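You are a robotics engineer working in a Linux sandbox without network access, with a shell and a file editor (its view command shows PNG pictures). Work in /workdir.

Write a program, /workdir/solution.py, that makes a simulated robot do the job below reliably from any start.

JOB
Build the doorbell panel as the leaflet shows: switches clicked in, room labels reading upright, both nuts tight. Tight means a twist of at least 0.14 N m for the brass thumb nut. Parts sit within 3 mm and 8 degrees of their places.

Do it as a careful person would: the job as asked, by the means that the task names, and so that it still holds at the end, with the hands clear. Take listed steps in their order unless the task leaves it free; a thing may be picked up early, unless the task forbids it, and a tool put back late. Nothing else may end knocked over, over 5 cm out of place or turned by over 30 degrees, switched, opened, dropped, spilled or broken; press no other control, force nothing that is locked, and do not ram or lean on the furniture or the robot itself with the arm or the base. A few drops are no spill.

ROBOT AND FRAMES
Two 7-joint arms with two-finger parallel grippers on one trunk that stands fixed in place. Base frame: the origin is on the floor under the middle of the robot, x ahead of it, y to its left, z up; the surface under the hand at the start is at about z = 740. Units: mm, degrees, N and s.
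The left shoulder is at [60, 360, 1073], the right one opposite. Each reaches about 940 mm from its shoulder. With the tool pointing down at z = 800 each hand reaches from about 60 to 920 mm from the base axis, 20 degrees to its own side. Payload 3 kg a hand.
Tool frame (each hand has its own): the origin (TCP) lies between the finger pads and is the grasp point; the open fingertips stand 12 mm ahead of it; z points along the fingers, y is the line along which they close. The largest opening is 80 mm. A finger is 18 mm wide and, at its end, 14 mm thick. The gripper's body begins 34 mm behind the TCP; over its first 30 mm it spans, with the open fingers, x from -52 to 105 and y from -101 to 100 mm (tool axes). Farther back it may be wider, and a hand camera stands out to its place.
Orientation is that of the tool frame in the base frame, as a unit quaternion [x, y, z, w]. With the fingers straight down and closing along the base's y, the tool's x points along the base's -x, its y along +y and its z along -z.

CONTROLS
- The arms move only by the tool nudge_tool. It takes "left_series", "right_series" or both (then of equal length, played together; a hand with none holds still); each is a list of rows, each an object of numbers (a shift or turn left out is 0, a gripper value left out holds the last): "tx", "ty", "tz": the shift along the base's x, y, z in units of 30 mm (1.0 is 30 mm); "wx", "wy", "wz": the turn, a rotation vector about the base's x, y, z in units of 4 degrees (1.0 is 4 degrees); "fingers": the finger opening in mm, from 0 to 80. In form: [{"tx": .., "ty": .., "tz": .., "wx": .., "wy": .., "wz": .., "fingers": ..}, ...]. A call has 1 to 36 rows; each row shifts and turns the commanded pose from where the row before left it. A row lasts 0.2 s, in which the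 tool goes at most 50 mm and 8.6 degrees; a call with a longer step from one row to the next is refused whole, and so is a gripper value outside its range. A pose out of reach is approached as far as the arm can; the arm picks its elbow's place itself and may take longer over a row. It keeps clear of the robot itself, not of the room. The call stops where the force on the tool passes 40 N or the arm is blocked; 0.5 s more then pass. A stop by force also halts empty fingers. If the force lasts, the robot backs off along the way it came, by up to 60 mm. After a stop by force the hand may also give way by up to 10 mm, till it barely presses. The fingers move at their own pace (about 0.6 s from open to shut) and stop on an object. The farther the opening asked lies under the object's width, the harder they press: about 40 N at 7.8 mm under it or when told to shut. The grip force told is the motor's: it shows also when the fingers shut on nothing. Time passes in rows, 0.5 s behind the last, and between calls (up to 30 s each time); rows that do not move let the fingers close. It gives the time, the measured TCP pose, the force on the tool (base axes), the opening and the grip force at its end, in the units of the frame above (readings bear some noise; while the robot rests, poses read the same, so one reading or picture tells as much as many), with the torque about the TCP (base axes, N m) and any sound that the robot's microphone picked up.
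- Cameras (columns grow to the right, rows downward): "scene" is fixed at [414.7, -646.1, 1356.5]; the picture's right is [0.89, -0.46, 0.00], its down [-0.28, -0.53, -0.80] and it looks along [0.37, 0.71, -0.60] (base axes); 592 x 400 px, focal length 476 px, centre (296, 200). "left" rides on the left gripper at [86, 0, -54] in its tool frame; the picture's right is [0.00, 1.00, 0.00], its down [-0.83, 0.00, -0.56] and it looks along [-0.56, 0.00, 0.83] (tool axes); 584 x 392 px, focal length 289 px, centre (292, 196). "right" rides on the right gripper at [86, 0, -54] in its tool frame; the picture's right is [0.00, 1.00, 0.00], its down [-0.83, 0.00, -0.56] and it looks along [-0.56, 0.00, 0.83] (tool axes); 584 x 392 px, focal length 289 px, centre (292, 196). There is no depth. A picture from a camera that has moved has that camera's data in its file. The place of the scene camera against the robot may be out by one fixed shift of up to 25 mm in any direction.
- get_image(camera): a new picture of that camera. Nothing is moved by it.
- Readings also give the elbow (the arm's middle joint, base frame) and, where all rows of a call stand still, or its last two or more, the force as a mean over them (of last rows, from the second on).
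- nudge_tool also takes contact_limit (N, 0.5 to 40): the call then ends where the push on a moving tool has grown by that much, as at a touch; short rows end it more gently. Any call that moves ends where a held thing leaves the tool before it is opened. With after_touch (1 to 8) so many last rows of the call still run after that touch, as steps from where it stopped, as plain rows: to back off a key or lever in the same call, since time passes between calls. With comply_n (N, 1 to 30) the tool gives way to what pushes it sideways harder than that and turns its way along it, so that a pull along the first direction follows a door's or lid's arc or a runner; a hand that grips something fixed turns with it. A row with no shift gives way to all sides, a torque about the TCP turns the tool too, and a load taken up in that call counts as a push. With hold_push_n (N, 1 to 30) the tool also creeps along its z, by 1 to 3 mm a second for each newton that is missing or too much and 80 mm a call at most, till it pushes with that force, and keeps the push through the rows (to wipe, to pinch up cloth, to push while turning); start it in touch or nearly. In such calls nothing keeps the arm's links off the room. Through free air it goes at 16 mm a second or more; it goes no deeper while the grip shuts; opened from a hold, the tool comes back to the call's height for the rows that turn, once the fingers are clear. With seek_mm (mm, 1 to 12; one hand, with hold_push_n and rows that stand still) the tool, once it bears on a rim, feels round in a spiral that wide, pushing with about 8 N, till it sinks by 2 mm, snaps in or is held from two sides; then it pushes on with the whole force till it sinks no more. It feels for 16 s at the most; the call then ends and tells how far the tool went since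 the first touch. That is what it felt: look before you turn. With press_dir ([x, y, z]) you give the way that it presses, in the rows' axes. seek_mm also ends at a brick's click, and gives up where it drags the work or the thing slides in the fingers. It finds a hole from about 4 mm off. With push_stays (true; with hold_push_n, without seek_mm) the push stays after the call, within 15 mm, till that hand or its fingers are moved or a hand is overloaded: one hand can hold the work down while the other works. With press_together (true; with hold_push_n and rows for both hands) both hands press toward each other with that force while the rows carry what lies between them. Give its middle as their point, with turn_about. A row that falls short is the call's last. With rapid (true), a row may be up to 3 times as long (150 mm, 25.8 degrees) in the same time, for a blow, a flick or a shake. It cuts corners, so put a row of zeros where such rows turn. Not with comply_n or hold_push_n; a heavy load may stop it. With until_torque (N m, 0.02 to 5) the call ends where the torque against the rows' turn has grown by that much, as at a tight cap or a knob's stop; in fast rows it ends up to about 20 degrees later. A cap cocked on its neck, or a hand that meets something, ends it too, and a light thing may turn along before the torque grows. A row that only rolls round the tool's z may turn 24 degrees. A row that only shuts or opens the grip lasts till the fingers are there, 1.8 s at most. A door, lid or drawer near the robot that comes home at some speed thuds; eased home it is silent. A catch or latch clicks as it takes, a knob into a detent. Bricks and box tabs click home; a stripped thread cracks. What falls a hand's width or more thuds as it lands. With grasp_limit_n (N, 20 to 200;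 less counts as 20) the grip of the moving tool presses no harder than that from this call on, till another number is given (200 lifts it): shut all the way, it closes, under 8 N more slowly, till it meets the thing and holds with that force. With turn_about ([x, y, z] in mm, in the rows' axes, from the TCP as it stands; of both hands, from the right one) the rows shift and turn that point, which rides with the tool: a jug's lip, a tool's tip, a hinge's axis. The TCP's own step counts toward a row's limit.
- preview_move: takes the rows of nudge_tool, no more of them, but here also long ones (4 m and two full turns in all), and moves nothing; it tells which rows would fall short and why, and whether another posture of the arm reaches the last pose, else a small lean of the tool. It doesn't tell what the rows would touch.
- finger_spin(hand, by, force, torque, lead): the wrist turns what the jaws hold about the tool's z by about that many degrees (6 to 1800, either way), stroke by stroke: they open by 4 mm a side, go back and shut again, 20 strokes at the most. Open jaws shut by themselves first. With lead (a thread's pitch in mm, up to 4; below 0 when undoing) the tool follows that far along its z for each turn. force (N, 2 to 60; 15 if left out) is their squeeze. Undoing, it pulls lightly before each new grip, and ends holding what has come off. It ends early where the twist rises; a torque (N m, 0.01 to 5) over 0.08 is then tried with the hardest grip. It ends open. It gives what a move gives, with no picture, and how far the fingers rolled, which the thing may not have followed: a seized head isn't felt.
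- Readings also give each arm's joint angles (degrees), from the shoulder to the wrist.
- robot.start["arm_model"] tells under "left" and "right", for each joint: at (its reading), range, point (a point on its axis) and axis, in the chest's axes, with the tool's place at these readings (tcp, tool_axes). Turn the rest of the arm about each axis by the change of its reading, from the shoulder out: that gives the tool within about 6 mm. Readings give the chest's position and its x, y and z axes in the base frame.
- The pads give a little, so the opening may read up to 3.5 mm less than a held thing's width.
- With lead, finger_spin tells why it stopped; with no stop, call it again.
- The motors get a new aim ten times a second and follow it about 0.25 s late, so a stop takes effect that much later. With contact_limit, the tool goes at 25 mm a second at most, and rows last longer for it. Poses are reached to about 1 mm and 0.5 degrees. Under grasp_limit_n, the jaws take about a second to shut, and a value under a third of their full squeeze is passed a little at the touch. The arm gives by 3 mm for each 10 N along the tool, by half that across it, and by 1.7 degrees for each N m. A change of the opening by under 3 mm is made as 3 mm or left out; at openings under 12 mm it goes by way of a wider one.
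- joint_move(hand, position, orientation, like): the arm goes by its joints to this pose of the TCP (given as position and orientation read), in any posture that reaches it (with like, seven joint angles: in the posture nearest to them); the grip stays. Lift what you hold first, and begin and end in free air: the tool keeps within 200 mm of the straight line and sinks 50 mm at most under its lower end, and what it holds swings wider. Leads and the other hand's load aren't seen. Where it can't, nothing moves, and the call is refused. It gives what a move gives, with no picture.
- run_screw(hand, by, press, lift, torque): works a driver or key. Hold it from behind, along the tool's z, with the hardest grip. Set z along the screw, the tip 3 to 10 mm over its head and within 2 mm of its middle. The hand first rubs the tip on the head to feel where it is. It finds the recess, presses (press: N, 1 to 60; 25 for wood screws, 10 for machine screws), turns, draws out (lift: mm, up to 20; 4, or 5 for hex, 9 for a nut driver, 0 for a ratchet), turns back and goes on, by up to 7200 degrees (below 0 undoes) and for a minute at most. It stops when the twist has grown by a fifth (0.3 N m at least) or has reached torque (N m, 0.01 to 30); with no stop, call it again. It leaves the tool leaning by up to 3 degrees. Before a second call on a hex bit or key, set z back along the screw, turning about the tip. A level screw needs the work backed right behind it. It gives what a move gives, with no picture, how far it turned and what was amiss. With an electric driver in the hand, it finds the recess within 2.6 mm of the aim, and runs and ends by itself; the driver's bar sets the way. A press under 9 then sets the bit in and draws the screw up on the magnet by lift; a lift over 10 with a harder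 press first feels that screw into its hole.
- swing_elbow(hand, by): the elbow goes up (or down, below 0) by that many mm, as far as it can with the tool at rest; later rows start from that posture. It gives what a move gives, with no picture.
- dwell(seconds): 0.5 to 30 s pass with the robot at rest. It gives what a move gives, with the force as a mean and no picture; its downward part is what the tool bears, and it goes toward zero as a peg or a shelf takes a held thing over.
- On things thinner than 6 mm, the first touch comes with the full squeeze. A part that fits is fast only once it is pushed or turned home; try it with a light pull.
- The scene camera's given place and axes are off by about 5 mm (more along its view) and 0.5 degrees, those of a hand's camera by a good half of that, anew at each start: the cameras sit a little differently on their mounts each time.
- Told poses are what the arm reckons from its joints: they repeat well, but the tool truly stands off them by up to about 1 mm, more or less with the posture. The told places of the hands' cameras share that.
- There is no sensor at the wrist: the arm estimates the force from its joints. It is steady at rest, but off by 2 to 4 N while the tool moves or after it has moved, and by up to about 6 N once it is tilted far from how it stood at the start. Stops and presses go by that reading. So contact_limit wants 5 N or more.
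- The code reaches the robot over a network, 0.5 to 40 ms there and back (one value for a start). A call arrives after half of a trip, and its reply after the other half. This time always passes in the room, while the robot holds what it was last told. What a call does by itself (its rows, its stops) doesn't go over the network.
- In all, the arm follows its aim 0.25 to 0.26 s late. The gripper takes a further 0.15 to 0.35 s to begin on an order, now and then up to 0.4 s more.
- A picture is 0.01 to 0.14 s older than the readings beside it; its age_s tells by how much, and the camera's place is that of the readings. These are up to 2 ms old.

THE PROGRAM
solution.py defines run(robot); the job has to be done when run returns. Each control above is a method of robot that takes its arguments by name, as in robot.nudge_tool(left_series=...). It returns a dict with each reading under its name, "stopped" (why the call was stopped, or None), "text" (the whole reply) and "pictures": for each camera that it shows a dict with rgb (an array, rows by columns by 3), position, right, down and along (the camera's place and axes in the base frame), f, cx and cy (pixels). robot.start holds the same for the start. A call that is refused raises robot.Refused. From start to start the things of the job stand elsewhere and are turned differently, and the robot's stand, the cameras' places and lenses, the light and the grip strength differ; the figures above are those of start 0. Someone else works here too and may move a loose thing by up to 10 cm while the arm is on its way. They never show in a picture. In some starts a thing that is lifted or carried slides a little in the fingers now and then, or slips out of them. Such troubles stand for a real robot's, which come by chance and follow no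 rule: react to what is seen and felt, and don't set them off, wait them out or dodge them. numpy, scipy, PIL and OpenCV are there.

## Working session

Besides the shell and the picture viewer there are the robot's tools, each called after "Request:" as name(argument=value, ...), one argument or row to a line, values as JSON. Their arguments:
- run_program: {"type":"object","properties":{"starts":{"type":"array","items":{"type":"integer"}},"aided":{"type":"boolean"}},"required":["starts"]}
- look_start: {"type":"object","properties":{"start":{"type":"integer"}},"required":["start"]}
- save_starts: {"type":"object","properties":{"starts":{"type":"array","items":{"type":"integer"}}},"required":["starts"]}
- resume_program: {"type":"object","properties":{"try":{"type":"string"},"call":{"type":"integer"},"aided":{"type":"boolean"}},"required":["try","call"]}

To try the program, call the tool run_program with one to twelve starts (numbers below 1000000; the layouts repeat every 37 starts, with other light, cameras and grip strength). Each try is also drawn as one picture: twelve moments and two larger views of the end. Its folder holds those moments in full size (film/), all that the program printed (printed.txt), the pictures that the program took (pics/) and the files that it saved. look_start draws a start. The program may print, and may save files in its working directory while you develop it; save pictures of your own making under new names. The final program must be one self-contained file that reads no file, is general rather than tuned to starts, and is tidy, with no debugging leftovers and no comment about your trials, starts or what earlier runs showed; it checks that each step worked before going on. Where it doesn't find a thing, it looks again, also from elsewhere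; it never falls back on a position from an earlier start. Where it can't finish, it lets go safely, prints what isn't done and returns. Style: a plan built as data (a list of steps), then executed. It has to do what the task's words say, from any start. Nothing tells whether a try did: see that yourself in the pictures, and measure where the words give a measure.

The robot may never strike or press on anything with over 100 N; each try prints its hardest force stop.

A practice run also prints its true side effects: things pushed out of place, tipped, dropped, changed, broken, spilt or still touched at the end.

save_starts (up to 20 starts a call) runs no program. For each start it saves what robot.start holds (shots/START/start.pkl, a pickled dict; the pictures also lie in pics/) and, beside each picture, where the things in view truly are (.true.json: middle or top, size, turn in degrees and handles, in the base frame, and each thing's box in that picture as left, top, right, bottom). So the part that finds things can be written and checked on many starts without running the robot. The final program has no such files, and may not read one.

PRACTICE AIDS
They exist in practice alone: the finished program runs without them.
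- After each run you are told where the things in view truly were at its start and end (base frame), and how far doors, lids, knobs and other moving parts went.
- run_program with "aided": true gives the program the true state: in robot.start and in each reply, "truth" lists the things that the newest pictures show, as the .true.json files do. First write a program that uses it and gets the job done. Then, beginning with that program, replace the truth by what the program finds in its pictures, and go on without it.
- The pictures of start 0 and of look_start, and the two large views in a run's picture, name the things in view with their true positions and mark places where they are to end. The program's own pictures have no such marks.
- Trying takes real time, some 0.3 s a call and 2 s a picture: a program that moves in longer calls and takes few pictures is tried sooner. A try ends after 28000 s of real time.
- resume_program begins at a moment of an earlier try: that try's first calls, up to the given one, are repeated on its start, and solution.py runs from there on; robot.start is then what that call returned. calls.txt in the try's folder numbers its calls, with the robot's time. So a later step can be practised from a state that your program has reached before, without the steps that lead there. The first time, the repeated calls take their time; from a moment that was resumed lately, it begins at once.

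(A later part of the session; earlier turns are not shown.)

```bash
cd /workdir && ls && wc -l src/* && cat src/a_geometry.py src/b_fitting.py
```

```text
acc.py
build.py
bundle.py
col.py
core.py
dev.py
devwrap.py
ds.py
ds6.py
exp1.py
exp2.py
exp3.py
exp4.py
exp5.py
exp6.py
f2.py
f3.py
f4.py
fit0.py
fitplate.py
g1.pkl
g2.pkl
g3.pkl
lib0.py
lk.py
mont.py
o1
o2
pics
r1.pkl
r2.pkl
runs
shots
sm.py
solution.py
src
st2.py
start0
stats.py
t1.py
t10.py
t11.py
t12.py
t13.py
t14.py
t15.py
t2.py
t3.py
t4.py
t5.py
t6.py
t7.py
t8.py
t9.py
trace.txt
v
vw.py
  220 src/a_geometry.py
  158 src/b_fitting.py
  211 src/c_seeing.py
  164 src/d_arm.py
  150 src/e_bench.py
  116 src/f_grips.py
  443 src/g_skills.py
   54 src/h_plan.py
 1516 total
from copy import copy
from dataclasses import dataclass, replace
from functools import lru_cache
from itertools import product

import cv2
import numpy as np
from scipy.spatial.transform import Rotation

TABLE = 740.0       # height of the table top
TRAY_FLOOR = 4.0    # a tray's floor above the table


# ---------------------------------------------------------------- poses

def frame(x=0.0, y=0.0, z=0.0, yaw=0.0):
    """Upright pose as a 4 x 4 matrix."""
    c, s = np.cos(np.radians(yaw)), np.sin(np.radians(yaw))
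    return np.array([[c, -s, 0, x], [s, c, 0, y], [0, 0, 1, z], [0, 0, 0, 1.0]])


def turned(degrees):
    """Pure rotation by a rotation vector."""
    pose = np.eye(4)
    pose[:3, :3] = Rotation.from_rotvec(degrees, degrees=True).as_matrix()
    return pose


def turn_of(matrix):
    return Rotation.from_matrix(matrix[:3, :3]).as_rotvec(degrees=True)


def shifted(pose, x=0.0, y=0.0, z=0.0):
    return frame(x, y, z) @ pose


def stepped(pose, step):
    """The pose shifted by step[:3] and turned about its own origin by step[3:], in base axes."""
    new = turned(step[3:]) @ pose
    new[:3, 3] = pose[:3, 3] + step[:3]
    return new


def step_between(start, end):
    return np.r_[end[:3, 3] - start[:3, 3], turn_of(end[:3, :3] @ start[:3, :3].T)]


def apply(pose, points):
    return np.asarray(points, float) @ pose[:3, :3].T + pose[:3, 3]


def inverse(pose):
    return np.linalg.inv(pose)


def heading(pose):
    """Turn about the vertical, of a thing or of the tool, taken from its y axis."""
    return np.degrees(np.arctan2(-pose[0, 1], pose[1, 1]))


def lean(pose):
    return np.degrees(np.arccos(min(1.0, abs(pose[2, 2]))))


def spun(pose, degrees):
    """The pose turned about the vertical through its origin."""
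    return stepped(pose, [0, 0, 0, 0, 0, degrees])


def on_table(pose):
    return frame(*pose[:2, 3], TABLE, heading(pose))


def wrap(angle, period=360.0):
    return (angle + period / 2) % period - period / 2


def apart(a, b):
    """Level distance between two poses."""
    return float(np.hypot(*(a[:2, 3] - b[:2, 3])))


# ---------------------------------------------------------------- shapes
# An edge sample is a point, its tangent and a sign: +1 where the inside of an
# outline is brighter, -1 where it is darker, 0 where either may be so.

def line(a, b, count, sign=0):
    a, b = np.array(a, float), np.array(b, float)
    points = a + (b - a) * np.linspace(0.12, 0.88, count)[:, None]
    return np.c_[points, np.tile((b - a) / np.linalg.norm(b - a), (count, 1)), np.full(count, sign)]


def rectangle(x, length, width, z, spacing, sign=0):
    corners = [(x + i * length / 2, j * width / 2, z) for i, j in ((-1, -1), (1, -1), (1, 1), (-1, 1))]
    return np.vstack([line(corners[k], corners[(k + 1) % 4],
                           max(3, int((width if k % 2 else length) / spacing)), sign) for k in range(4)])


def circle(x, y, radius, z, count, sign=0):
    a = np.arange(count) * 2 * np.pi / count
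    return np.c_[x + radius * np.cos(a), y + radius * np.sin(a), np.full(count, z),
                 -np.sin(a), np.cos(a), np.zeros(count), np.full(count, sign)]


def patch(xs, ys, z, spacing):
    """Points that cover a level rectangle."""
    ticks = [np.linspace(low, high, int((high - low) / spacing) + 2) for low, high in (xs, ys)]
    return np.array([(x, y, z) for x in ticks[0] for y in ticks[1]])


def uprights(length, width, low, high, count):
    return np.vstack([line((i * length / 2, j * width / 2, low), (i * length / 2, j * width / 2, high), count)
                      for i in (-1, 1) for j in (-1, 1)])


class Shape:
    """Edges to look for, and the solids that hide edges.

    A box is (x, y, length, width, low, high), a round (x, radius, low, high)."""

    def __init__(self, edges, boxes=(), rounds=()):
        self.edges, self.boxes, self.rounds = np.vstack(edges), boxes, rounds
        self.hulls = [np.array(list(product((x - length / 2, x + length / 2), (y - width / 2, y + width / 2), levels)))
                      for x, y, length, width, *levels in boxes]
        self.hulls += [np.vstack([circle(x, 0, radius, z, 12)[:, :3] for z in levels]) for x, radius, *levels in rounds]
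        self.corners = np.vstack(self.hulls)

    def outline(self, eye):
        """All edge samples for an eye, the sides of the rounds included."""
        edges = [self.edges]
        for x, radius, low, high in self.rounds:
            toward = np.arctan2(eye[1], eye[0] - x)
            spread = np.arccos(min(1.0, radius / (np.hypot(eye[0] - x, eye[1]) + 1e-6)))
            for a in (toward - spread, toward + spread):
                u, v = x + radius * np.cos(a), radius * np.sin(a)
                edges.append(line((u, v, low), (u, v, high), max(2, int((high - low) / 2))))
        return np.vstack(edges)

    def hides(self, points, eye, margin=-0.08):
        """Which points have one of the solids, grown by the margin, between them and the eye."""
        ray = eye - points
        ray[np.abs(ray) < 1e-6] = 1e-6
        hidden = np.zeros(len(points), bool)
        for x, y, length, width, low, high in self.boxes:
            a = (np.array([x - length / 2, y - width / 2, low]) - margin - points) / ray
            b = (np.array([x + length / 2, y + width / 2, high]) + margin - points) / ray
            hidden |= np.maximum(a, b).min(1) > np.maximum(np.minimum(a, b).max(1), 0)
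        for x, radius, low, high in self.rounds:
            q = points[:, :2] - [x, 0]
            aa, bb = (ray[:, :2] ** 2).sum(1), (q * ray[:, :2]).sum(1)
            root = np.sqrt(np.maximum(bb ** 2 - aa * ((q ** 2).sum(1) - (radius + margin) ** 2), 0))
            a, b = (low - margin - points[:, 2]) / ray[:, 2], (high + margin - points[:, 2]) / ray[:, 2]
            enter = np.maximum((-bb - root) / aa, np.minimum(a, b))
            hidden |= np.minimum((root - bb) / aa, np.maximum(a, b)) > np.maximum(enter, 0)
        return hidden


def joined(parts):
    """One shape from several, each given with its shift along x and z."""
    return Shape([shape.edges + (x, 0, z, 0, 0, 0, 0) for shape, x, z in parts],
                 [np.add(box, (x, 0, 0, 0, z, z)) for shape, x, z in parts for box in shape.boxes],
                 [np.add(solid, (x, 0, z, z)) for shape, x, z in parts for solid in shape.rounds])


# Each thing has its origin in the middle of its foot; x points to the panel's top.
SWITCH_X = (45.6, -12.6, -70.8)     # sockets along the back plate, from its top end
LABEL_X = (72.7, 14.5, -43.7)
STUD_X = (100.3, -100.3)
WOOD, DECK = 17.0, 21.0             # heights of the back plate's board and of its grey face
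SWITCH_RIM, LABEL_RIM, POST_TOP, STUD_TOP = 24.8, 26.8, 41.5, 55.0
BUTTON_SEAT = 35.5                  # height of a button's foot on its switch
NUT_START, NUT_SEAT = 51.0, 45.0    # heights of a nut's foot where the thread begins, and on the cover


def plate_shape():
    edges, boxes, rounds = [rectangle(0, 237.0, 61.8, DECK, 6)], [], []
    sockets = [(x, 22.7, 22.7, SWITCH_RIM) for x in SWITCH_X] + [(x, 16.7, 40.6, LABEL_RIM) for x in LABEL_X]
    for x, length, width, rim in sockets:
        wall = 3.0
        edges += [rectangle(x, length, width, rim, 3.5, -1),
                  rectangle(x, length + 2 * wall, width + 2 * wall, rim, 4, 1)]
        for s in (-1, 1):
            boxes += [(x + s * (length + wall) / 2, 0, wall, width + 2 * wall, DECK, rim),
                      (x, s * (width + wall) / 2, length + 2 * wall, wall, DECK, rim)]
    for x in STUD_X:
        edges.append(circle(x, 0, 5.85, POST_TOP, 12))
        rounds += [(x, 5.85, DECK, POST_TOP), (x, 2.7, POST_TOP, STUD_TOP)]
    return Shape(edges, boxes + [(0, 0, 256, 110, 0, WOOD), (0, 0, 237, 61.8, WOOD, DECK)], rounds)


def finger_shape(opening):
    """Both fingers in the tool frame, with the edges of their black pads."""
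    edges, boxes = [], []
    for s in (-1, 1):
        y = s * opening / 2
        edges += [line((x, y + s * 2.5, z), (x, y + s * 6.5, z), 6) for x, z in ((9.5, 8.6), (-7.15, -6.45))]
        edges.append(line((9.5, y + s * 9.07, 8.6), (9.5, y + s * 9.23, -6.15), 12))
        boxes += [(0.3, y + s * 7.2, 18.4, 14.4, -6.4, 8.8), (0.3, y + s * 19, 21, 22, -40, -6.1)]
    return Shape(edges, boxes)


PLATE = plate_shape()
TRAY = Shape([rectangle(0, 260, 200, 12, 10, 1)], [(0, 0, 258, 198, 0, TRAY_FLOOR)]
             + [(s * 127.5, 0, 4.8, 199.8, 0, 12) for s in (-1, 1)]
             + [(0, s * 97.5, 259.8, 4.8, 0, 12) for s in (-1, 1)])
SWITCH = Shape([rectangle(0, 22, 22, 12.7, 3), rectangle(0, 22, 22, 1.4, 4), uprights(22, 22, 1, 12.7, 4),
                circle(0, 0, 3.6, 19, 16), circle(0, 0, 3.6, 12.7, 12)]
               + [circle(i * 7.5, j * 7.5, 2.1, 13.4, 8, 1) for i in (-1, 1) for j in (-1, 1)],
               [(0, 0, 22, 22, 0, 12.7)], [(0, 3.6, 12.7, 19)])
BUTTON = Shape([circle(0, 0, 9.15, 15.8, 32), circle(0, 0, 11.75, 1.8, 32), circle(0, 0, 9.15, 1.8, 24)],
               rounds=[(0, 9.15, 1.8, 15.8), (0, 11.75, 0, 1.8)])
NUT = Shape([circle(0, 0, 11.1, 13.6, 36), circle(0, 0, 11.1, 4.6, 36)], rounds=[(0, 11.1, 4.6, 13.6)])
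LABEL = Shape([rectangle(0, 16.1, 40, 18.2, 3), rectangle(0, 16.1, 40, 1.4, 3), uprights(16.1, 40, 1, 18.2, 6),
               rectangle(0, 12.9, 34.9, 23.8, 2.5), uprights(12.9, 34.9, 18.2, 23.8, 3)],
              [(0, 0, 16.1, 40, 0, 18.2), (0, 0, 12.9, 34.9, 0, 23.8)])
COVER = Shape([rectangle(0, 230.4, 56.4, 24.4, 5)]
              + [circle(x, 0, 9.55, 24.4, 20, -1) for x in SWITCH_X]
              + [rectangle(x, 13.6, 36.2, 24.4, 3.5, -1) for x in LABEL_X]
              + [circle(x, 0, 3.05, 24.4, 10, -1) for x in STUD_X],
              [(0, 0, 230.4, 56.4, 0, 24.4)])


# ---------------------------------------------------------------- pictures and model fitting

def colours(rgb):
    """Redness and blueness against green, and brightness, all as logarithms."""
    red, green, blue = np.moveaxis(np.log(rgb.astype(np.float32) + 4), -1, 0)
    return red - green, blue - green, np.maximum(np.maximum(red, green), blue)


class View:
    """A hand camera's picture, with the camera's and the tool's pose."""

    def __init__(self, picture, tool, mount, opening):
        self.rgb = picture["rgb"]
        self.focal = picture["f"]
        self.centre = np.array([picture["cx"], picture["cy"]]) - 0.5
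        self.tool, self.opening = tool, opening
        self.camera = tool @ mount
        self.eye = self.camera[:3, 3]
        self.in_front = [(finger_shape(opening), tool)]
        self.tone = cv2.GaussianBlur(np.sqrt(self.rgb.astype(np.float32) + 4), (0, 0), 0.6)
        self.tints = {}

    def tinted(self, tint):
        """How much each pixel has of a colour."""
        if tint not in self.tints:
            self.tints[tint] = tint(*colours(cv2.GaussianBlur(self.rgb, (0, 0), 0.6))).astype(np.float32)
        return self.tints[tint]

    def reduced(self, tint):
        """The same view with no edges but those of one colour."""
        view = copy(self)
        view.tone = np.dstack([5 * self.tinted(tint)] * 3)
        return view

    def behind(self, solid):
        """The same view, of what a held thing leaves to be seen."""
        view = copy(self)
        view.in_front = self.in_front + [solid]
        return view

    def project(self, points):
        local = (np.asarray(points, float) - self.eye) @ self.camera[:3, :3]
        return local[..., :2] / np.maximum(local[..., 2:], 1.0) * self.focal + self.centre

    def on_level(self, pixels, z):
        """Where the rays through these pixels meet the height z."""
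        flat = (np.asarray(pixels, float) - self.centre) / self.focal
        rays = np.concatenate([flat, np.ones_like(flat[..., :1])], -1) @ self.camera[:3, :3].T
        return self.eye + rays * ((z - self.eye[2]) / np.minimum(rays[..., 2:], -1e-3))

    def contains(self, pixels, border=4):
        size = np.array(self.rgb.shape[1::-1])
        return ((pixels > border) & (pixels < size - 1 - border)).all(-1)

    def sees(self, points, others=(), margin=1.0):
        """Which points are in the picture and hidden neither by the hand nor by the others."""
        seen = self.contains(self.project(points))
        for shape, pose in (*self.in_front, *others):
            back = inverse(pose)
            seen &= ~shape.hides(apply(back, points), apply(back, self.eye), margin)
        return seen

    def edges(self, shape, pose, others=()):
        """The shape's visible edge samples: points, pixels, pixel normals and signs."""
        eye = apply(inverse(pose), self.eye)
        samples = shape.outline(eye)
        samples = samples[~shape.hides(samples[:, :3], eye)]
        points = apply(pose, samples[:, :3])
        if pose is not self.tool and others is not None:
            seen = self.sees(points, others)
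            samples, points = samples[seen], points[seen]
        pixels = self.project(points)
        along = self.project(points + 0.1 * samples[:, 3:6] @ pose[:3, :3].T) - pixels
        along /= np.linalg.norm(along, axis=1, keepdims=True) + 1e-9
        return points, pixels, np.c_[along[:, 1], -along[:, 0]], samples[:, 6]


def sample(image, pixels):
    """The image's values at an array of pixels (rows by columns by 2)."""
    pixels = np.clip(pixels, -1e4, 1e4).astype(np.float32)
    return cv2.remap(image, pixels[..., 0], pixels[..., 1], cv2.INTER_LINEAR, borderMode=cv2.BORDER_REPLICATE)


def contrast(step, signs):
    """Strength of an edge from the change of colour across it."""
    return np.where(signs == 0, np.linalg.norm(step, axis=-1) / 1.7, step.mean(-1) * signs)


def nearest_edges(view, pixels, normals, signs, reach):
    """How far along its normal each sample finds an edge in the picture, and how strong that is."""
    offsets = np.arange(-reach - 1, reach + 1.1, 0.25)
    across = pixels[:, None] + offsets[:, None] * normals[:, None]
    along = np.c_[-normals[:, 1], normals[:, 0]][:, None]
    profile = sum(sample(view.tone, across + k * along) for k in (-1, 0, 1)) / 3
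    strength = contrast(profile[:, 6:] - profile[:, :-6], signs[:, None])
    left, middle, right = strength[:, :-2], strength[:, 1:-1], strength[:, 2:]
    offsets = offsets[4:-4]
    peaks = np.sqrt(np.maximum(middle, 0)) * (middle >= left) * (middle > right)
    best = (peaks * np.exp(-(offsets / reach) ** 2)).argmax(1)
    rows = np.arange(len(best))
    a, b, c = left[rows, best], middle[rows, best], right[rows, best]
    finer = np.clip(0.125 * (a - c) / np.minimum(a - 2 * b + c, -1e-6), -0.25, 0.25)
    return offsets[best] + finer, peaks[rows, best] ** 2


def fit(views, shape, pose, spread, others=(), reaches=(4, 3, 2, 1.5, 1.5), prior=None):
    """Draws the shape's pose onto the edges in the pictures.

    spread is how far the pose may be off the prior: mm along and degrees about its own axes.
    Gives the pose and the share of the visible samples that lie on an edge."""
    prior = pose if prior is None else prior
    axes = np.kron(np.eye(2), prior[:3, :3])
    stiffness = axes / np.square(spread) @ axes.T
    share = 0.0
    for reach in reaches:
        slopes, gaps, weights = [], [], []
        for view in views:
            points, pixels, normals, signs = view.edges(shape, pose, others)
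            if len(points) < 8:
                continue
            gap, strength = nearest_edges(view, pixels, normals, signs, reach)
            pull = np.stack([((view.project(points + 0.01 * axis) - pixels) * normals).sum(1) / 0.01
                             for axis in np.eye(3)], 1)
            slopes.append(np.c_[pull, np.radians(np.cross(points - pose[:3, 3], pull))])
            gaps.append(gap)
            weights.append(np.clip((strength - 0.12) / 0.5, 0, 1))
        if not slopes:
            return pose, 0.0
        slope, gap, weight = np.vstack(slopes), np.concatenate(gaps), np.concatenate(weights)
        off, step, scale = step_between(prior, pose), np.zeros(6), max(0.5, reach / 3)
        for _ in range(8):
            w = weight / (1 + ((gap - slope @ step) / scale) ** 2)
            step = np.linalg.solve((slope.T * w) @ slope + stiffness, (slope.T * w) @ gap - stiffness @ off)
        pose = stepped(pose, step)
        share = float(np.mean((np.abs(gap - slope @ step) < 1.0) & (weight > 0.1)))
    return pose, share


def search(view, shape, pose, radius, spacing, turns=(0,), others=()):
    """The best of a grid of level shifts and turns of the pose, and its mean edge strength."""
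    blur = max(0.5, 0.4 * spacing * view.focal / np.linalg.norm(pose[:3, 3] - view.eye))
    tone = cv2.GaussianBlur(view.tone, (0, 0), blur)
    ticks = np.arange(-radius, radius + 1e-6, spacing)
    shifts = np.array([(x, y, 0) for x in ticks for y in ticks])
    best = (pose, 0.0)
    for turn in turns:
        trial = spun(pose, turn)
        points, _, normals, signs = view.edges(shape, trial, others)
        if len(points) < 8:
            continue
        pixels, across = view.project(points + shifts[:, None]), normals * (0.5 + blur)
        strength = contrast(sample(tone, pixels + across) - sample(tone, pixels - across), signs)
        scores = np.tanh(strength / 1.5).mean(1)
        if scores.max() > best[1]:
            best = (shifted(trial, *shifts[scores.argmax()]), float(scores.max()))
    return best
```

```bash
cd /workdir && cat src/c_seeing.py src/d_arm.py
```

```text
# ---------------------------------------------------------------- finding things

def ramp(value, low, high):
    return np.clip((value - low) / (high - low), 0, 1)


def darkness(r, b, v):
    return ramp(v, 4.9, 4.0) * ramp(r, -0.7, -0.3) * ramp(r, 1.2, 0.7)


def orangeness(r, b, v):
    return ramp(r, 0.3, 0.55) * ramp(r + b, 0.7, 0.4) * ramp(v, 3.6, 4.1)


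def paleness(r, b, v):
    return ramp(np.hypot(r + 0.02, b + 0.02), 0.45, 0.08) * ramp(v, 3.6, 4.5)


def yellowness(r, b, v):
    return ramp(b, -0.6, -1.2) * ramp(r, 0.5, 0.33) * ramp(v, 3.2, 3.9)


def brassiness(r, b, v):
    return ramp(b, -0.9, -1.6) * ramp(r, 0.5, 0.33) * ramp(v, 3.2, 3.9)


def redness(r, b, v):
    return ramp(r, 0.4, 0.8) * ramp(r + b, 0.0, 0.4)


def blueness(r, b, v):
    return ramp(b, 0.1, 0.35) * ramp(r, -0.15, -0.45)


def tealness(r, b, v):
    return ramp(r, -0.15, -0.45) * ramp(np.abs(b), 0.45, 0.25)


def coolness(r, b, v):
    return ramp(r - b, 1.2, -0.2)


@dataclass(frozen=True)
class Kind:
    """A sort of thing: how it looks and how it is handled."""
    name: str
    shape: Shape
    size: tuple             # length, width and height
    period: int             # its shape is the same after this turn; 0 if it is round
    tint: object            # how much a colour is its own, from 0 to 1
    widths: tuple = ()      # between the fingers, taken across and taken lengthwise
    tips: float = 0.0       # height of the fingertips above its foot
    squeeze: float = 200.0  # limit of the grip force
    entry: float = 0.0      # how far it goes down from the mouth of its seat


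BACK_PLATE = Kind("back plate", PLATE, (237, 62, DECK), 360, coolness)
TEAL_TRAY = Kind("tray", TRAY, (260, 200, 12), 180, tealness)
BELL_COVER = Kind("cover", COVER, (230, 56, 24), 360, paleness, (56.4,), 11, 200, STUD_TOP - DECK)
BELL_SWITCH = Kind("switch", SWITCH, (22, 22, 20), 90, darkness, (22, 22), 5.5, 200, SWITCH_RIM - DECK)
BELL_BUTTON = Kind("button", BUTTON, (23, 23, 19), 0, paleness, (18.3, 18.3), 6, 25, 5.5)
THUMB_NUT = Kind("nut", NUT, (22, 22, 16), 0, brassiness, (22.2, 22.2), 3, 25, STUD_TOP - NUT_START)
LABELS = tuple(Kind(f"{colour} label", LABEL, (16, 40, 24), 180, tint, (40, 16.1), 9, 200, LABEL_RIM - DECK)
               for colour, tint in (("red", redness), ("yellow", yellowness), ("blue", blueness)))
SMALL_PARTS = (BELL_SWITCH, BELL_BUTTON, THUMB_NUT, *LABELS)


@dataclass(eq=False)
class Thing:
    kind: Kind
    pose: np.ndarray
    quality: float = 1.0    # how well the pictures bear it out, from 0 to 1

    @property
    def solid(self):
        return self.kind.shape, self.pose

    @property
    def corners(self):
        return apply(self.pose, self.kind.shape.corners)


class Overhead:
    """A picture laid onto a level, as if seen from straight above."""

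    def __init__(self, view, z, cell):
        self.cell = cell
        x, y = np.meshgrid(np.arange(440, 1000, cell), np.arange(-560, 560, cell), indexing="ij")
        self.points = np.dstack([x, y, np.full(x.shape, z)])
        pixels = view.project(self.points)
        self.known = view.contains(pixels)
        self.known[self.known] = view.sees(self.points[self.known], margin=2.0)
        self.colours = colours(sample(cv2.GaussianBlur(view.rgb, (0, 0), 0.45 * cell), pixels))

    def mean(self, values, boxes, turn):
        """For each cell, the mean of the values in boxes (x, y, length, width) around it, and the part known."""
        half = max(np.hypot(abs(x) + length / 2, abs(y) + width / 2) for x, y, length, width in boxes) // self.cell
        ticks = np.arange(-half, half + 1) * self.cell
        local = np.stack(np.meshgrid(ticks, ticks, indexing="ij"), -1) @ frame(yaw=turn)[:2, :2]
        kernel = np.any([(np.abs(local - (x, y)) <= (length / 2, width / 2)).all(-1)
                         for x, y, length, width in boxes], 0).astype(np.float32)
        known, total = (cv2.filter2D(image.astype(np.float32), -1, kernel / kernel.sum(),
                                     borderType=cv2.BORDER_CONSTANT) for image in (self.known, values * self.known))
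        return total / np.maximum(known, 1e-3), known

    def patches(self, kind, count):
        """Rough poses of the patches of the kind's size and colour that stand out most."""
        length, width, _ = kind.size
        if kind in SMALL_PARTS:
            turns, body = (0,), [(0, 0, 18, 18)]
            around = [[(26 * i, 26 * j, 10 + 40 * abs(j), 10 + 40 * abs(i))]
                      for i, j in ((1, 0), (-1, 0), (0, 1), (0, -1))]
        else:
            turns, body = range(-90, 90, 5), [(0, 0, length, width)]
            around = [[(0, s * (width / 2 + 12), length, 16)] for s in (-1, 1)]
            around.append([(s * (length / 2 + 12), 0, 16, width) for s in (-1, 1)])
        tint = kind.tint(*self.colours)
        best, best_turn = np.zeros(tint.shape), np.zeros(tint.shape)
        for turn in turns:
            inside, known = self.mean(tint, body, turn)
            steps = [(inside - outside) * (seen > 0.1)
                     for outside, seen in (self.mean(tint, boxes, turn) for boxes in around)]
            score = np.sort(steps, 0)[:2].mean(0) * ramp(known, 0.3, 0.8)
            best_turn[score > best] = turn
            best = np.maximum(best, score)
        found = []
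        while len(found) < count and best.max() > 0.08:
            cell = np.unravel_index(best.argmax(), best.shape)
            found.append(frame(*self.points[cell], best_turn[cell]))
            best[np.linalg.norm(self.points - self.points[cell], axis=-1) < max(22, 0.6 * width)] = 0
        return found


def silhouette(view, kind, pose, reach):
    """Slides a thing's silhouette over the picture by up to reach mm, to where its colour stands out most.

    The quality of the result is how much it stands out there."""
    middle = apply(pose, [0, 0, kind.size[2] / 2])
    centre, scale = view.project(middle), view.focal / np.linalg.norm(middle - view.eye)
    outlines = [view.project(apply(pose, hull)) - centre for hull in kind.shape.hulls]
    rim, slide = int(4 * scale) + 2, int(reach * scale)
    half = int(min(np.abs(np.vstack(outlines)).max(), 200)) + rim
    mask = np.zeros((2 * half + 1,) * 2, np.uint8)
    for outline in outlines:
        cv2.fillConvexPoly(mask, cv2.convexHull(np.round((outline + half) * 16).astype(np.int32)), 1, shift=4)
    gap = cv2.distanceTransform(1 - mask, cv2.DIST_L2, 3)
    ring = (gap > 1) & (gap < rim)
    window = cv2.getRectSubPix(view.tinted(kind.tint), (2 * (half + slide) + 1,) * 2,
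                               tuple(np.clip(centre, 0, np.array(view.rgb.shape[1::-1]) - 1)))
    scores = cv2.matchTemplate(window, (mask / mask.sum() - ring / ring.sum()).astype(np.float32), cv2.TM_CCORR)
    _, best, _, at = cv2.minMaxLoc(scores)
    return Thing(kind, shifted(pose, *(view.on_level(centre + at - slide, middle[2]) - middle)), best)


def judged(view, kind, pose, share, others=()):
    """A thing at this pose, with a quality from its edges and, if it is small, from its colour."""
    quality = share * search(view, kind.shape, pose, 0, 1.0, others=others)[1]
    if kind in SMALL_PARTS:
        quality = np.sqrt(quality * max(0.0, silhouette(view, kind, pose, 0).quality))
    if kind is BELL_SWITCH:
        stem = view.project(apply(pose, [[(0, 0, 18.5), (0, 0, 17)]]))
        quality *= 0.3 + 0.7 * sample(view.tinted(orangeness), stem).mean()
    return Thing(kind, pose, float(quality))


def match(view, kind, pose, radius, turns=(0,), others=(), height=0.4):
    """The best fit of a level thing around a pose."""
    spacing = max(1.0, radius / 6)
    pose, _ = search(view, kind.shape, pose, radius, spacing, turns, others)
    if spacing > 1.2:
        turn = np.diff(turns).min() / 3 if len(turns) > 1 else 0
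        pose, _ = search(view, kind.shape, pose, spacing, spacing / 3, sorted({-turn, 0, turn}), others)
    spread = (5, 5, height, 0.01, 0.01, 5 if kind.period else 0.01)
    return judged(view, kind, *fit([view], kind.shape, pose, spread, others), others)


def best_of(things):
    return max(things, key=lambda thing: thing.quality, default=None)


def reads_upright(view, pose):
    """Whether a label's print is upright toward its x axis: the gap before the number is then on the right."""
    x, y = np.meshgrid(np.arange(-4.5, 5.1, 0.25), np.arange(-11.5, 11.6, 0.25), indexing="ij")
    face = sample(view.tone, view.project(apply(pose, np.dstack([x, y, np.full(x.shape, 24.0)]))))
    ink = np.convolve(face.std(0).sum(-1), np.ones(7), "valid")
    return ink[:15].min() < ink[-15:].min()


def find_large(view, kind, foot):
    """The likeliest large things of a kind in a picture, standing at about this height."""
    edges = view.reduced(tealness) if kind is TEAL_TRAY else view
    return [best_of(match(edges, kind, shifted(spun(pose, turn), z=-kind.size[2]), 15, (-5, -2.5, 0, 2.5, 5), height=1)
                    for turn in range(0, kind.period, 180))
            for pose in Overhead(view, foot + kind.size[2], 4.0).patches(kind, 3)]


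def table_edge(views):
    """The table's near edge as x = a + b y: the one straight step of colour that all views agree on."""
    lines = [(a, b) for b in np.arange(-0.2, 0.201, 0.01) for a in np.arange(450, 700, 2.0)]
    y = np.arange(-400, 401, 10.0)
    points = np.array([np.c_[a + b * y, y, np.full(len(y), TABLE)] for a, b in lines])
    scores = np.full(len(lines), np.inf)
    for view in views:
        near, far = (view.project(points + (shift, 0, 0)) for shift in (-3.5, 3.5))
        known = view.contains(near) & view.contains(far)
        step = np.dstack(colours(sample(view.rgb, far))) - np.dstack(colours(sample(view.rgb, near)))
        step = (np.tanh(np.linalg.norm(step, axis=-1) / 0.25) * known).sum(1) / np.maximum(known.sum(1), 1)
        scores = np.minimum(scores, np.where(known.sum(1) > 15, step, 0))
    return lines[scores.argmax()] if scores.max() > 0.55 else None


# ---------------------------------------------------------------- arms

DOWN = np.diag([-1.0, 1.0, -1.0, 1.0])      # the tool pointing down, its camera toward the robot
MOUNT = np.array([[0, -0.8263, -0.5632, 86.0], [1, 0, 0, 0], [0, -0.5632, 0.8263, -54.4], [0, 0, 0, 1]])
TIP = 12.0                                  # fingertips ahead of the TCP


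def tool_pose(x, y, z, yaw=0.0, tilt=0.0):
    """The tool pointing down; a positive tilt swings the fingers away from the camera's side."""
    return frame(x, y, z, yaw) @ turned([0, -tilt, 0]) @ DOWN


@lru_cache(maxsize=None)
def underside(shut, opening):
    """Points on the gripper's underside in the tool frame, with the way of its fingers between two openings."""
    finger = np.vstack([patch((-half, half), (shut / 2, opening / 2 + thickness), z, 3.5)
                        for half, thickness, z in ((9, 14, TIP), (10.5, 20, -6), (11, 28, -20))])
    return np.vstack([finger, finger * (1, -1, 1),
                      patch((-35, 35), (-101, 101), -34, 7), patch((-52, 105), (-28, 28), -34, 7)])


def rolling(degrees, pace=20):
    """Rows that roll an upright tool."""
    count = int(np.ceil(abs(degrees) / pace))
    return [{"wz": float(degrees / count / 4)}] * count


class Hand:
    """One arm with its gripper and camera. It keeps track of the pose that the arm is aiming at."""

    def __init__(self, robot, side):
        self.robot, self.side = robot, side
        self.outward = 1 if side == "left" else -1
        self.shoulder = np.array([60.0, 360.0 * self.outward, 1073.0])
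        self.mount = MOUNT.copy()
        self.reply, self.aim, self.samples = robot.start, None, 0
        self.take(robot.start, None)

    def reading(self, name):
        return self.reply[f"{self.side}_{name}"]

    @property
    def opening(self):
        return self.reading("gripper_width")

    def take(self, reply, aim):
        """Notes a reply; the aim is drawn toward the readings, which scatter around it."""
        self.reply = reply
        self.pose = np.eye(4)
        self.pose[:3, :3] = Rotation.from_quat(self.reading("orientation")).as_matrix()
        self.pose[:3, 3] = self.reading("position")
        miss = None if aim is None else step_between(aim, self.pose)
        if miss is None or np.abs(miss).max() > 2.5:
            self.aim, self.samples = self.pose.copy(), 1
        else:
            self.samples = min(self.samples + 1, 8)
            self.aim = stepped(aim, miss / self.samples)
        return reply

    def yaw_of(self, pose):
        """The pose's heading, counted within the range of the wrist."""
        middle = -70.0 * self.outward
        return middle + wrap(heading(pose) - middle)

    def margin(self, pose):
        """How many mm the arm has to spare at this pose; below 0 it is out of reach."""
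        if abs(self.yaw_of(pose) + 70.0 * self.outward) > 145:
            return -1000.0
        axis = pose[:3, 2]
        reach = pose[:3, 3] - 207.0 * axis - self.shoulder
        along = reach @ axis
        return 716.0 - np.hypot(along, np.linalg.norm(reach - along * axis) - 88.0)

    def path(self, start, end, pace):
        """Poses from one to another, at most pace mm apart."""
        yaws = self.yaw_of(start), self.yaw_of(end)
        leans = [turn_of(frame(yaw=-yaw) @ pose @ DOWN) for yaw, pose in zip(yaws, (start, end))]
        turn = np.hypot(yaws[1] - yaws[0], np.linalg.norm(leans[1] - leans[0]))
        count = int(np.ceil(max(np.linalg.norm(end[:3, 3] - start[:3, 3]) / pace, turn / min(7.5, pace / 2), 1)))
        return [frame(*(start[:3, 3] * (1 - t) + end[:3, 3] * t), yaws[0] * (1 - t) + yaws[1] * t)
                @ turned(leans[0] * (1 - t) + leans[1] * t) @ DOWN for t in np.linspace(0, 1, count + 1)]

    def nudge(self, rows, **options):
        return self.robot.nudge_tool(**{f"{self.side}_series": rows}, **options)

    def move(self, *poses, pace=35.0, opening=None, **options):
        """Goes through the poses. Gives whether nothing stopped it."""
        path = [self.aim] + [pose for a, b in zip((self.aim, *poses), poses) for pose in self.path(a, b, pace)[1:]]
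        steps = [step_between(a, b) / [30, 30, 30, 4, 4, 4] for a, b in zip(path, path[1:])]
        rows = [dict(zip(("tx", "ty", "tz", "wx", "wy", "wz"), map(float, step))) for step in steps] + [{}]
        if opening is not None:
            rows[0]["fingers"] = float(opening)
        for first in range(0, len(rows), 36):
            reply = self.nudge(rows[first:first + 36], **options)
            if reply["stopped"]:
                self.take(reply, None)
                return False
        self.take(reply, poses[-1])
        return True

    def press(self, force, rows=({},) * 5, **options):
        """Pushes along the fingers with this force. The next move has to be a rise."""
        self.take(self.nudge(list(rows), hold_push_n=force, **options), None)

    def rub(self, force, radius):
        """Pushes lightly and goes round in a spiral, twisting a little, to let a thing find its opening."""
        t = np.linspace(0, 1, 25)
        size, angle = radius * np.minimum(1.6 * t, 1) * (t < 1), 5 * np.pi * t
        way = np.c_[size * np.cos(angle) / 30, size * np.sin(angle) / 30, size * np.sin(1.5 * angle) / 4]
        self.press(force, [{}] * 2 + [dict(zip(("tx", "ty", "wz"), map(float, step))) for step in np.diff(way, axis=0)])

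    def rise(self):
        """Goes up in one long stroke, which also takes up the slack that a push leaves in the arm."""
        self.take(self.nudge([{"tz": 1.6}, {}, {}]), None)

    def spin(self, sweep, strokes, squeeze):
        """Turns what stands between the open fingers clockwise, in strokes of so many degrees."""
        stroke = [{"fingers": 0.0}] + rolling(-sweep) + [{"fingers": float(self.opening)}] + rolling(sweep)
        reply = self.nudge(stroke * strokes, grasp_limit_n=squeeze)
        self.take(reply, None if reply["stopped"] else self.aim)

    def twist(self, sweep):
        """One clockwise stroke with the hardest grip. Gives the torque that the thing opposed to it.

        The torque reading drifts whenever the arm moves, so it is compared with the one after letting go."""
        opening = self.opening
        self.take(self.nudge([{"fingers": 0.0}, {}] + rolling(-sweep, 6), grasp_limit_n=200), None)
        held = [self.reading("wrist_torque")[2]]
        held += [self.take(self.nudge([{}]), None)[f"{self.side}_wrist_torque"][2] for _ in range(2)]
        self.jaws(opening)
        return max(held) - self.reading("wrist_torque")[2]

    def heard(self, sound):
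        return any(line.startswith("heard") and sound in line for line in self.reply["text"].splitlines())

    def jaws(self, opening, **options):
        self.take(self.nudge([{"fingers": float(opening)}, {}], **options), self.aim)

    def look(self):
        picture = self.robot.get_image(camera=self.side)["pictures"][self.side]
        axes = np.column_stack([picture["right"], picture["down"], picture["along"]])
        tool = self.pose.copy()
        tool[:3, :3] = Rotation.from_matrix(axes @ MOUNT[:3, :3].T).as_matrix()
        return View(picture, tool, self.mount, self.opening)

    def calibrate(self, view):
        """Corrects the camera's place on the hand by where it sees the finger pads."""
        pads, tries = finger_shape(view.opening), []
        for depth in range(-15, 16, 3):
            start = shifted(view.tool, *(view.camera[:3, 2] * depth))
            points, pixels, normals, signs = view.edges(pads, start, None)
            for du in np.arange(-20, 21, 1.5):
                moved = pixels + np.c_[np.full(27, du), np.linspace(-19.5, 19.5, 27)][:, None]
                step = sample(view.tone, moved + 1.5 * normals) - sample(view.tone, moved - 1.5 * normals)
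                scores = np.tanh(np.abs(step.mean(-1)) / 3).mean(1)
                slide = (moved - pixels)[scores.argmax(), 0] * (85.0 + depth) / view.focal
                tries.append((scores.max(), shifted(start, *(view.camera[:3, :2] @ slide))))
        start = max(tries, key=lambda entry: entry[0])[1]
        found, share = fit([view], pads, start, (10, 10, 10, 1e-3, 1e-3, 1e-3), None, (5, 4, 3, 2, 2))
        if share > 0.7:
            self.mount = inverse(found) @ view.camera
        return share > 0.7
```

```bash
cd /workdir && cat src/e_bench.py src/f_grips.py
```

```text
# ---------------------------------------------------------------- what is on the table

class Relief:
    """Heights of things on a raster of 1 mm, grown sideways by a margin. Behind x = back it rises steeply."""

    ORIGIN = np.array([350.0, -700.0])

    def __init__(self, things, margin=0, back=np.inf):
        self.heights = np.full((750, 1400), TABLE, np.float32)
        hulls = [apply(thing.pose, hull) for thing in things for hull in thing.kind.shape.hulls]
        for hull in sorted(hulls, key=lambda points: points[:, 2].max()):
            outline = cv2.convexHull(np.round((hull[:, :2] - self.ORIGIN)[:, ::-1] * 16).astype(np.int32))
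            cv2.fillConvexPoly(self.heights, outline, float(hull[:, 2].max()), shift=4)
        self.heights = cv2.dilate(self.heights, cv2.getStructuringElement(cv2.MORPH_ELLIPSE, (2 * margin + 1,) * 2))
        behind = self.ORIGIN[0] + np.arange(len(self.heights)) - back
        self.heights[behind > 30] = TABLE + 1.7 * behind[behind > 30, None]

    def under(self, points):
        cells = np.clip(np.round(points[:, :2] - self.ORIGIN).astype(int), 0, np.array(self.heights.shape) - 1)
        return self.heights[cells[:, 0], cells[:, 1]]

    def headroom(self, pose, points):
        """The least height above the relief of these points, given in the pose's frame."""
        points = apply(pose, points)
        return float((points[:, 2] - self.under(points)).min())


def footprint(kind, margin=0.0):
    x, y = np.abs(kind.shape.corners[:, :2]).max(0) + margin
    return patch((-x, x), (-y, y), 0, 4)


class Bench:
    """What the pictures have shown of the table and the things on it."""

    def __init__(self):
        self.plate = None       # pose of the back plate
        self.trays = []
        self.loose = []
        self.strays = set()     # kinds of which one may have come to lie on the plate
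        self.mounted = []       # kinds and places, in the plate's frame
        self.edge = None        # the table's near edge: x = edge[0] + edge[1] * y
        self.back = np.inf      # the work lies before this x

    def panel(self):
        """The plate and what has been mounted on it."""
        if self.plate is None:
            return []
        return [Thing(BACK_PLATE, self.plate)] + [Thing(kind, self.plate @ place) for kind, place in self.mounted]

    def covered(self):
        return any(kind is BELL_COVER for kind, _ in self.mounted)

    def relief(self, margin, without=None):
        things = self.panel() + self.trays + [thing for thing in self.loose if thing is not without]
        return Relief(things, margin, self.back)

    def inset(self, pose):
        """How far a pose lies behind the table's edge."""
        return pose[0, 3] - self.edge[0] - self.edge[1] * pose[1, 3]

    def floor(self, point):
        """Height of the table or the tray at a point."""
        inside = any((np.abs(apply(inverse(tray.pose), point)[:2]) < (129, 99)).all() for tray in self.trays)
        return TABLE + TRAY_FLOOR * inside

    def over_plate(self, point, margin=0.0):
        return self.plate is not None and bool(
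            (np.abs(apply(inverse(self.plate), point)[:2]) < (128 + margin, 55 + margin)).all())

    def resting_places(self, view, kind, point):
        """Where a part could stand that the picture shows in the direction of this point."""
        on_plate = [WOOD, DECK + 24] if self.covered() else [WOOD, DECK, LABEL_RIM - 1]
        for level in [0.0, TRAY_FLOOR] + on_plate * (kind in self.strays):
            foot = view.on_level(view.project(point), TABLE + level + 0.45 * kind.size[2])
            foot[2] = TABLE + level
            if self.over_plate(foot) if level in on_plate else foot[2] == self.floor(foot):
                if level in on_plate or not self.over_plate(foot):
                    yield frame(*foot)

    def measure(self, view, kind, pose, radius=4):
        """Looks for a loose part around a pose, and for a label also reads which way is up."""
        others = [thing.solid for thing in self.panel()] if self.over_plate(pose[:3, 3], 20) else ()
        turns = (0,) if not kind.period else (-8, -4, 0, 4, 8)
        thing = match(view, kind, pose, radius, turns, others)
        if kind in LABELS and not reads_upright(view, thing.pose):
            thing.pose = spun(thing.pose, 180)
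        return thing

    def notice(self, view):
        """Brings the list of loose small parts up to date with a picture."""
        above, found = Overhead(view, TABLE + 10, 2.0), []
        for kind in SMALL_PARTS:
            mounted = [view.project(thing.corners).mean(0) for thing in self.panel() if thing.kind is kind]
            for pose in above.patches(kind, 8):
                size = 14 * view.focal / np.linalg.norm(pose[:3, 3] - view.eye)
                if any(np.linalg.norm(view.project(pose[:3, 3]) - pixel) < size for pixel in mounted):
                    continue
                for foot in self.resting_places(view, kind, pose[:3, 3]):
                    rough = best_of(silhouette(view, kind, spun(foot, turn), 18)
                                    for turn in range(0, kind.period or 1, 10))
                    if rough.quality > 0.1:
                        tries = (0, 22.5, 45, 67.5) if kind is BELL_SWITCH else (0,)
                        found.append(best_of(self.measure(view, kind, spun(rough.pose, turn)) for turn in tries))
        found = [thing for thing in found if thing.quality > 0.3 and view.sees(thing.corners).all()
                 and thing.pose[0, 3] < self.back + 20]
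        found += [thing for thing in self.loose if not self.is_gone(view, thing)
                  and not any(other.kind is thing.kind and apart(thing.pose, other.pose) < 16 for other in found)]
        self.loose = []
        for thing in sorted(found, key=lambda entry: -entry.quality):
            if all(apart(thing.pose, other.pose) > 18 for other in self.loose):
                self.loose.append(thing)

    def is_gone(self, view, thing):
        """Whether the picture shows that a small part is no longer where it was."""
        return (thing.kind in SMALL_PARTS and view.sees(thing.corners, margin=3.0).all()
                and view.sees(thing.corners, [other.solid for other in self.panel()]).mean() > 0.4
                and silhouette(view, thing.kind, thing.pose, 6).quality < 0.12)

    def notice_large(self, views):
        """Finds the plate, the trays and the loose cover in overviews."""
        if self.covered():
            cover = best_of(thing for view in views for thing in find_large(view, BELL_COVER, TABLE + DECK))
            if cover and cover.quality > 0.4:
                self.plate = on_table(cover.pose)
        else:
            plate = best_of(thing for view in views for thing in find_large(view, BACK_PLATE, TABLE))
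            if plate and plate.quality > (0.25 if self.mounted else 0.36):
                self.plate = on_table(plate.pose)
            cover = best_of(thing for view in views for thing in find_large(view, BELL_COVER, TABLE + TRAY_FLOOR))
            if cover and cover.quality > 0.45:
                self.loose = [thing for thing in self.loose if thing.kind is not BELL_COVER] + [cover]
        for view in views:
            for tray in find_large(view, TEAL_TRAY, TABLE):
                if tray.quality > 0.42 and view.sees(tray.corners).mean() > 0.6:
                    self.trays = [other for other in self.trays if apart(other.pose, tray.pose) > 150] + [tray]

    def follow_plate(self, views):
        """Measures the plate, with all that is on it, anew in close pictures. Gives whether it did."""
        parts = [(PLATE, 0, 0)] + [(kind.shape, place[0, 3], place[2, 3]) for kind, place in self.mounted]
        panel, start = replace(BACK_PLATE, shape=joined(parts)), on_table(self.plate)
        for radius, turns in ((4, (-1, 0, 1)), (15, range(-9, 10, 3))):
            seen = match(views[0], panel, start, radius, turns, height=0.3)
            if seen.quality > 0.3:
                self.plate, _ = fit(views, panel.shape, seen.pose, (5, 5, 0.3, 0.01, 0.01, 5), (), (2, 1.5, 1.5),
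                                    on_table(seen.pose))
                return True
        return False


# ---------------------------------------------------------------- choosing grips and places

SPARE_REACH = 3.0       # mm that an arm must have to spare
SPARE_ROOM = 1.5        # mm that the gripper must keep above anything


@dataclass
class Grip:
    """A way to take a thing, and where the thing is to go."""
    hand: Hand
    tool: np.ndarray
    width: float
    opening: float
    cost: float
    spot: np.ndarray = None     # the thing's pose at a halfway stop, if it needs one

    def fits(self, relief, tool):
        return (self.hand.margin(tool) > SPARE_REACH
                and relief.headroom(tool, underside(self.width, self.opening)) > SPARE_ROOM)


def grips(hands, thing, tilts, lengthwise):
    """The ways to take a thing, the best first."""
    kind, options = thing.kind, []
    turns = range(0, 360, 15) if not kind.period else range(0, 360, 90 if lengthwise or kind.period == 90 else 180)
    offsets = (0, -30, 30, -60, 60) if kind is BELL_COVER else (0, -4, 4)
    for hand, turn, tilt, slack, higher, offset in product(hands, turns, tilts, (11, 7, 4), (0, 2, 4), offsets):
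        yaw = wrap(turn + heading(thing.pose) * bool(kind.period))
        cost = abs(yaw) / 30 + abs(tilt) / 2 + (11 - slack) / 2 + 2.5 * higher + 1.5 * abs(offset) ** 0.5
        rank = cost + hands.index(hand) - hand.outward * thing.pose[1, 3] / 300
        options.append((rank, cost, hand, yaw, kind.widths[turn % 180 == 90], tilt, slack, higher, offset))
    for _, cost, hand, yaw, width, tilt, slack, higher, offset in sorted(options, key=lambda option: option[0]):
        tool = tool_pose(*thing.pose[:3, 3], yaw, tilt)
        tool[:2, 3] += offset * tool[:2, 0] - 6.0 * tool[:2, 2]
        tool[2, 3] += kind.tips + higher + TIP * np.cos(np.radians(tilt)) + 9 * abs(np.sin(np.radians(tilt)))
        yield Grip(hand, tool, width, width + 2 * slack, cost)


def in_hand(thing, tool):
    """The thing's pose in the tool frame once the fingers have centred it and turned it square to them."""
    off = wrap(heading(thing.pose) - heading(tool), 90)
    alike = thing.kind.period in (0, 90)
    held = inverse(tool) @ frame(*thing.pose[:3, 3], heading(tool) if alike else heading(thing.pose) - off)
    held[1, 3] = 0.0
    return held


def tool_at(hand, kind, held, seat):
    """The tool's pose that brings a held thing to its seat, the way round that suits the wrist best."""
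    turns = (0, 180) if kind.period in (0, 90) else (0,)
    return min((spun(seat, turn) @ inverse(held) for turn in turns), key=lambda tool: abs(wrap(heading(tool))))


def direct_grip(hands, thing, seat, relief):
    """The best grip with which one hand can take the thing and also put it into its seat."""
    for grip in grips(hands, thing, (0,), False):
        there = tool_at(grip.hand, thing.kind, in_hand(thing, grip.tool), seat)
        if grip.hand.margin(there) > SPARE_REACH and grip.fits(relief, grip.tool):
            return grip
    return None


def free_spots(bench, thing, near):
    """Poses for the thing on flat ground with nothing close by, those nearest to a pose first."""
    relief = bench.relief(6, thing)
    ground = footprint(thing.kind, 2.0)
    spots = [frame(x, y, 0, heading(thing.pose)) for x in range(560, 860, 10) for y in range(-420, 421, 10)]
    for spot in sorted(spots, key=lambda pose: apart(pose, near)):
        spot[2, 3] = bench.floor(spot[:3, 3])
        if bench.inset(spot) > 50 and (np.abs(relief.under(apply(spot, ground)) - spot[2, 3]) < 1.5).all():
            yield spot


def relay_grip(hands, bench, thing, seat, relief):
    """The best grip with which the thing can be moved to where a direct grip is possible."""
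    able = [hand for hand in hands if hand.margin(tool_pose(*seat[:3, 3] + (0, 0, 20))) > SPARE_REACH]
    tried = set()
    for grip in grips(hands, thing, range(-32, 33, 4), True):
        if grip.hand in tried or not grip.fits(relief, grip.tool):
            continue
        tried.add(grip.hand)
        held = inverse(grip.tool) @ thing.pose
        for spot in free_spots(bench, thing, thing.pose):
            if (any(hand.margin(tool_pose(*spot[:3, 3] + (0, 0, 20))) > 20 for hand in able)
                    and grip.fits(relief, spot @ inverse(held))):
                onward = direct_grip(hands, Thing(thing.kind, spot), seat, relief)
                if onward and onward.cost < 5:
                    grip.spot = spot
                    return grip
    return None


def berth(hands, bench):
    """Where to slide the plate, along a free way, so that the hands reach its places."""
    relief, ground = Relief(bench.trays + bench.loose, 4), footprint(BACK_PLATE)
    near_end = -np.sign(bench.plate[0, 0])
    options = []
    for along, across, turn in product(range(0, 261, 10), range(-40, 41, 10), range(-12, 13, 4)):
        goal = bench.plate @ frame(near_end * along, across, 0, turn)
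        if bench.inset(goal) > 70:
            spare = np.array([[hand.margin(goal @ tool_pose(x, 0, 45) @ frame(yaw=90 + 90 * near_end)) for hand in hands]
                              for x in SWITCH_X + LABEL_X + STUD_X])
            cost = (20 * max(0, 12 - spare.max(1).min()) + 8 * (spare < 8).sum()
                    + max(0, 110 - bench.inset(goal)) / 3 + along / 20 + abs(across) / 3 + abs(turn) / 2)
            options.append((cost, goal))

    def crowding(pose):
        return (relief.under(apply(pose, ground)) > TABLE + 1).sum()

    for _, goal in sorted(options, key=lambda option: option[0]):
        step = step_between(bench.plate, goal)
        if all(crowding(stepped(bench.plate, t * step)) <= crowding(bench.plate) for t in np.linspace(0, 1, 20)):
            return goal
    return bench.plate
```

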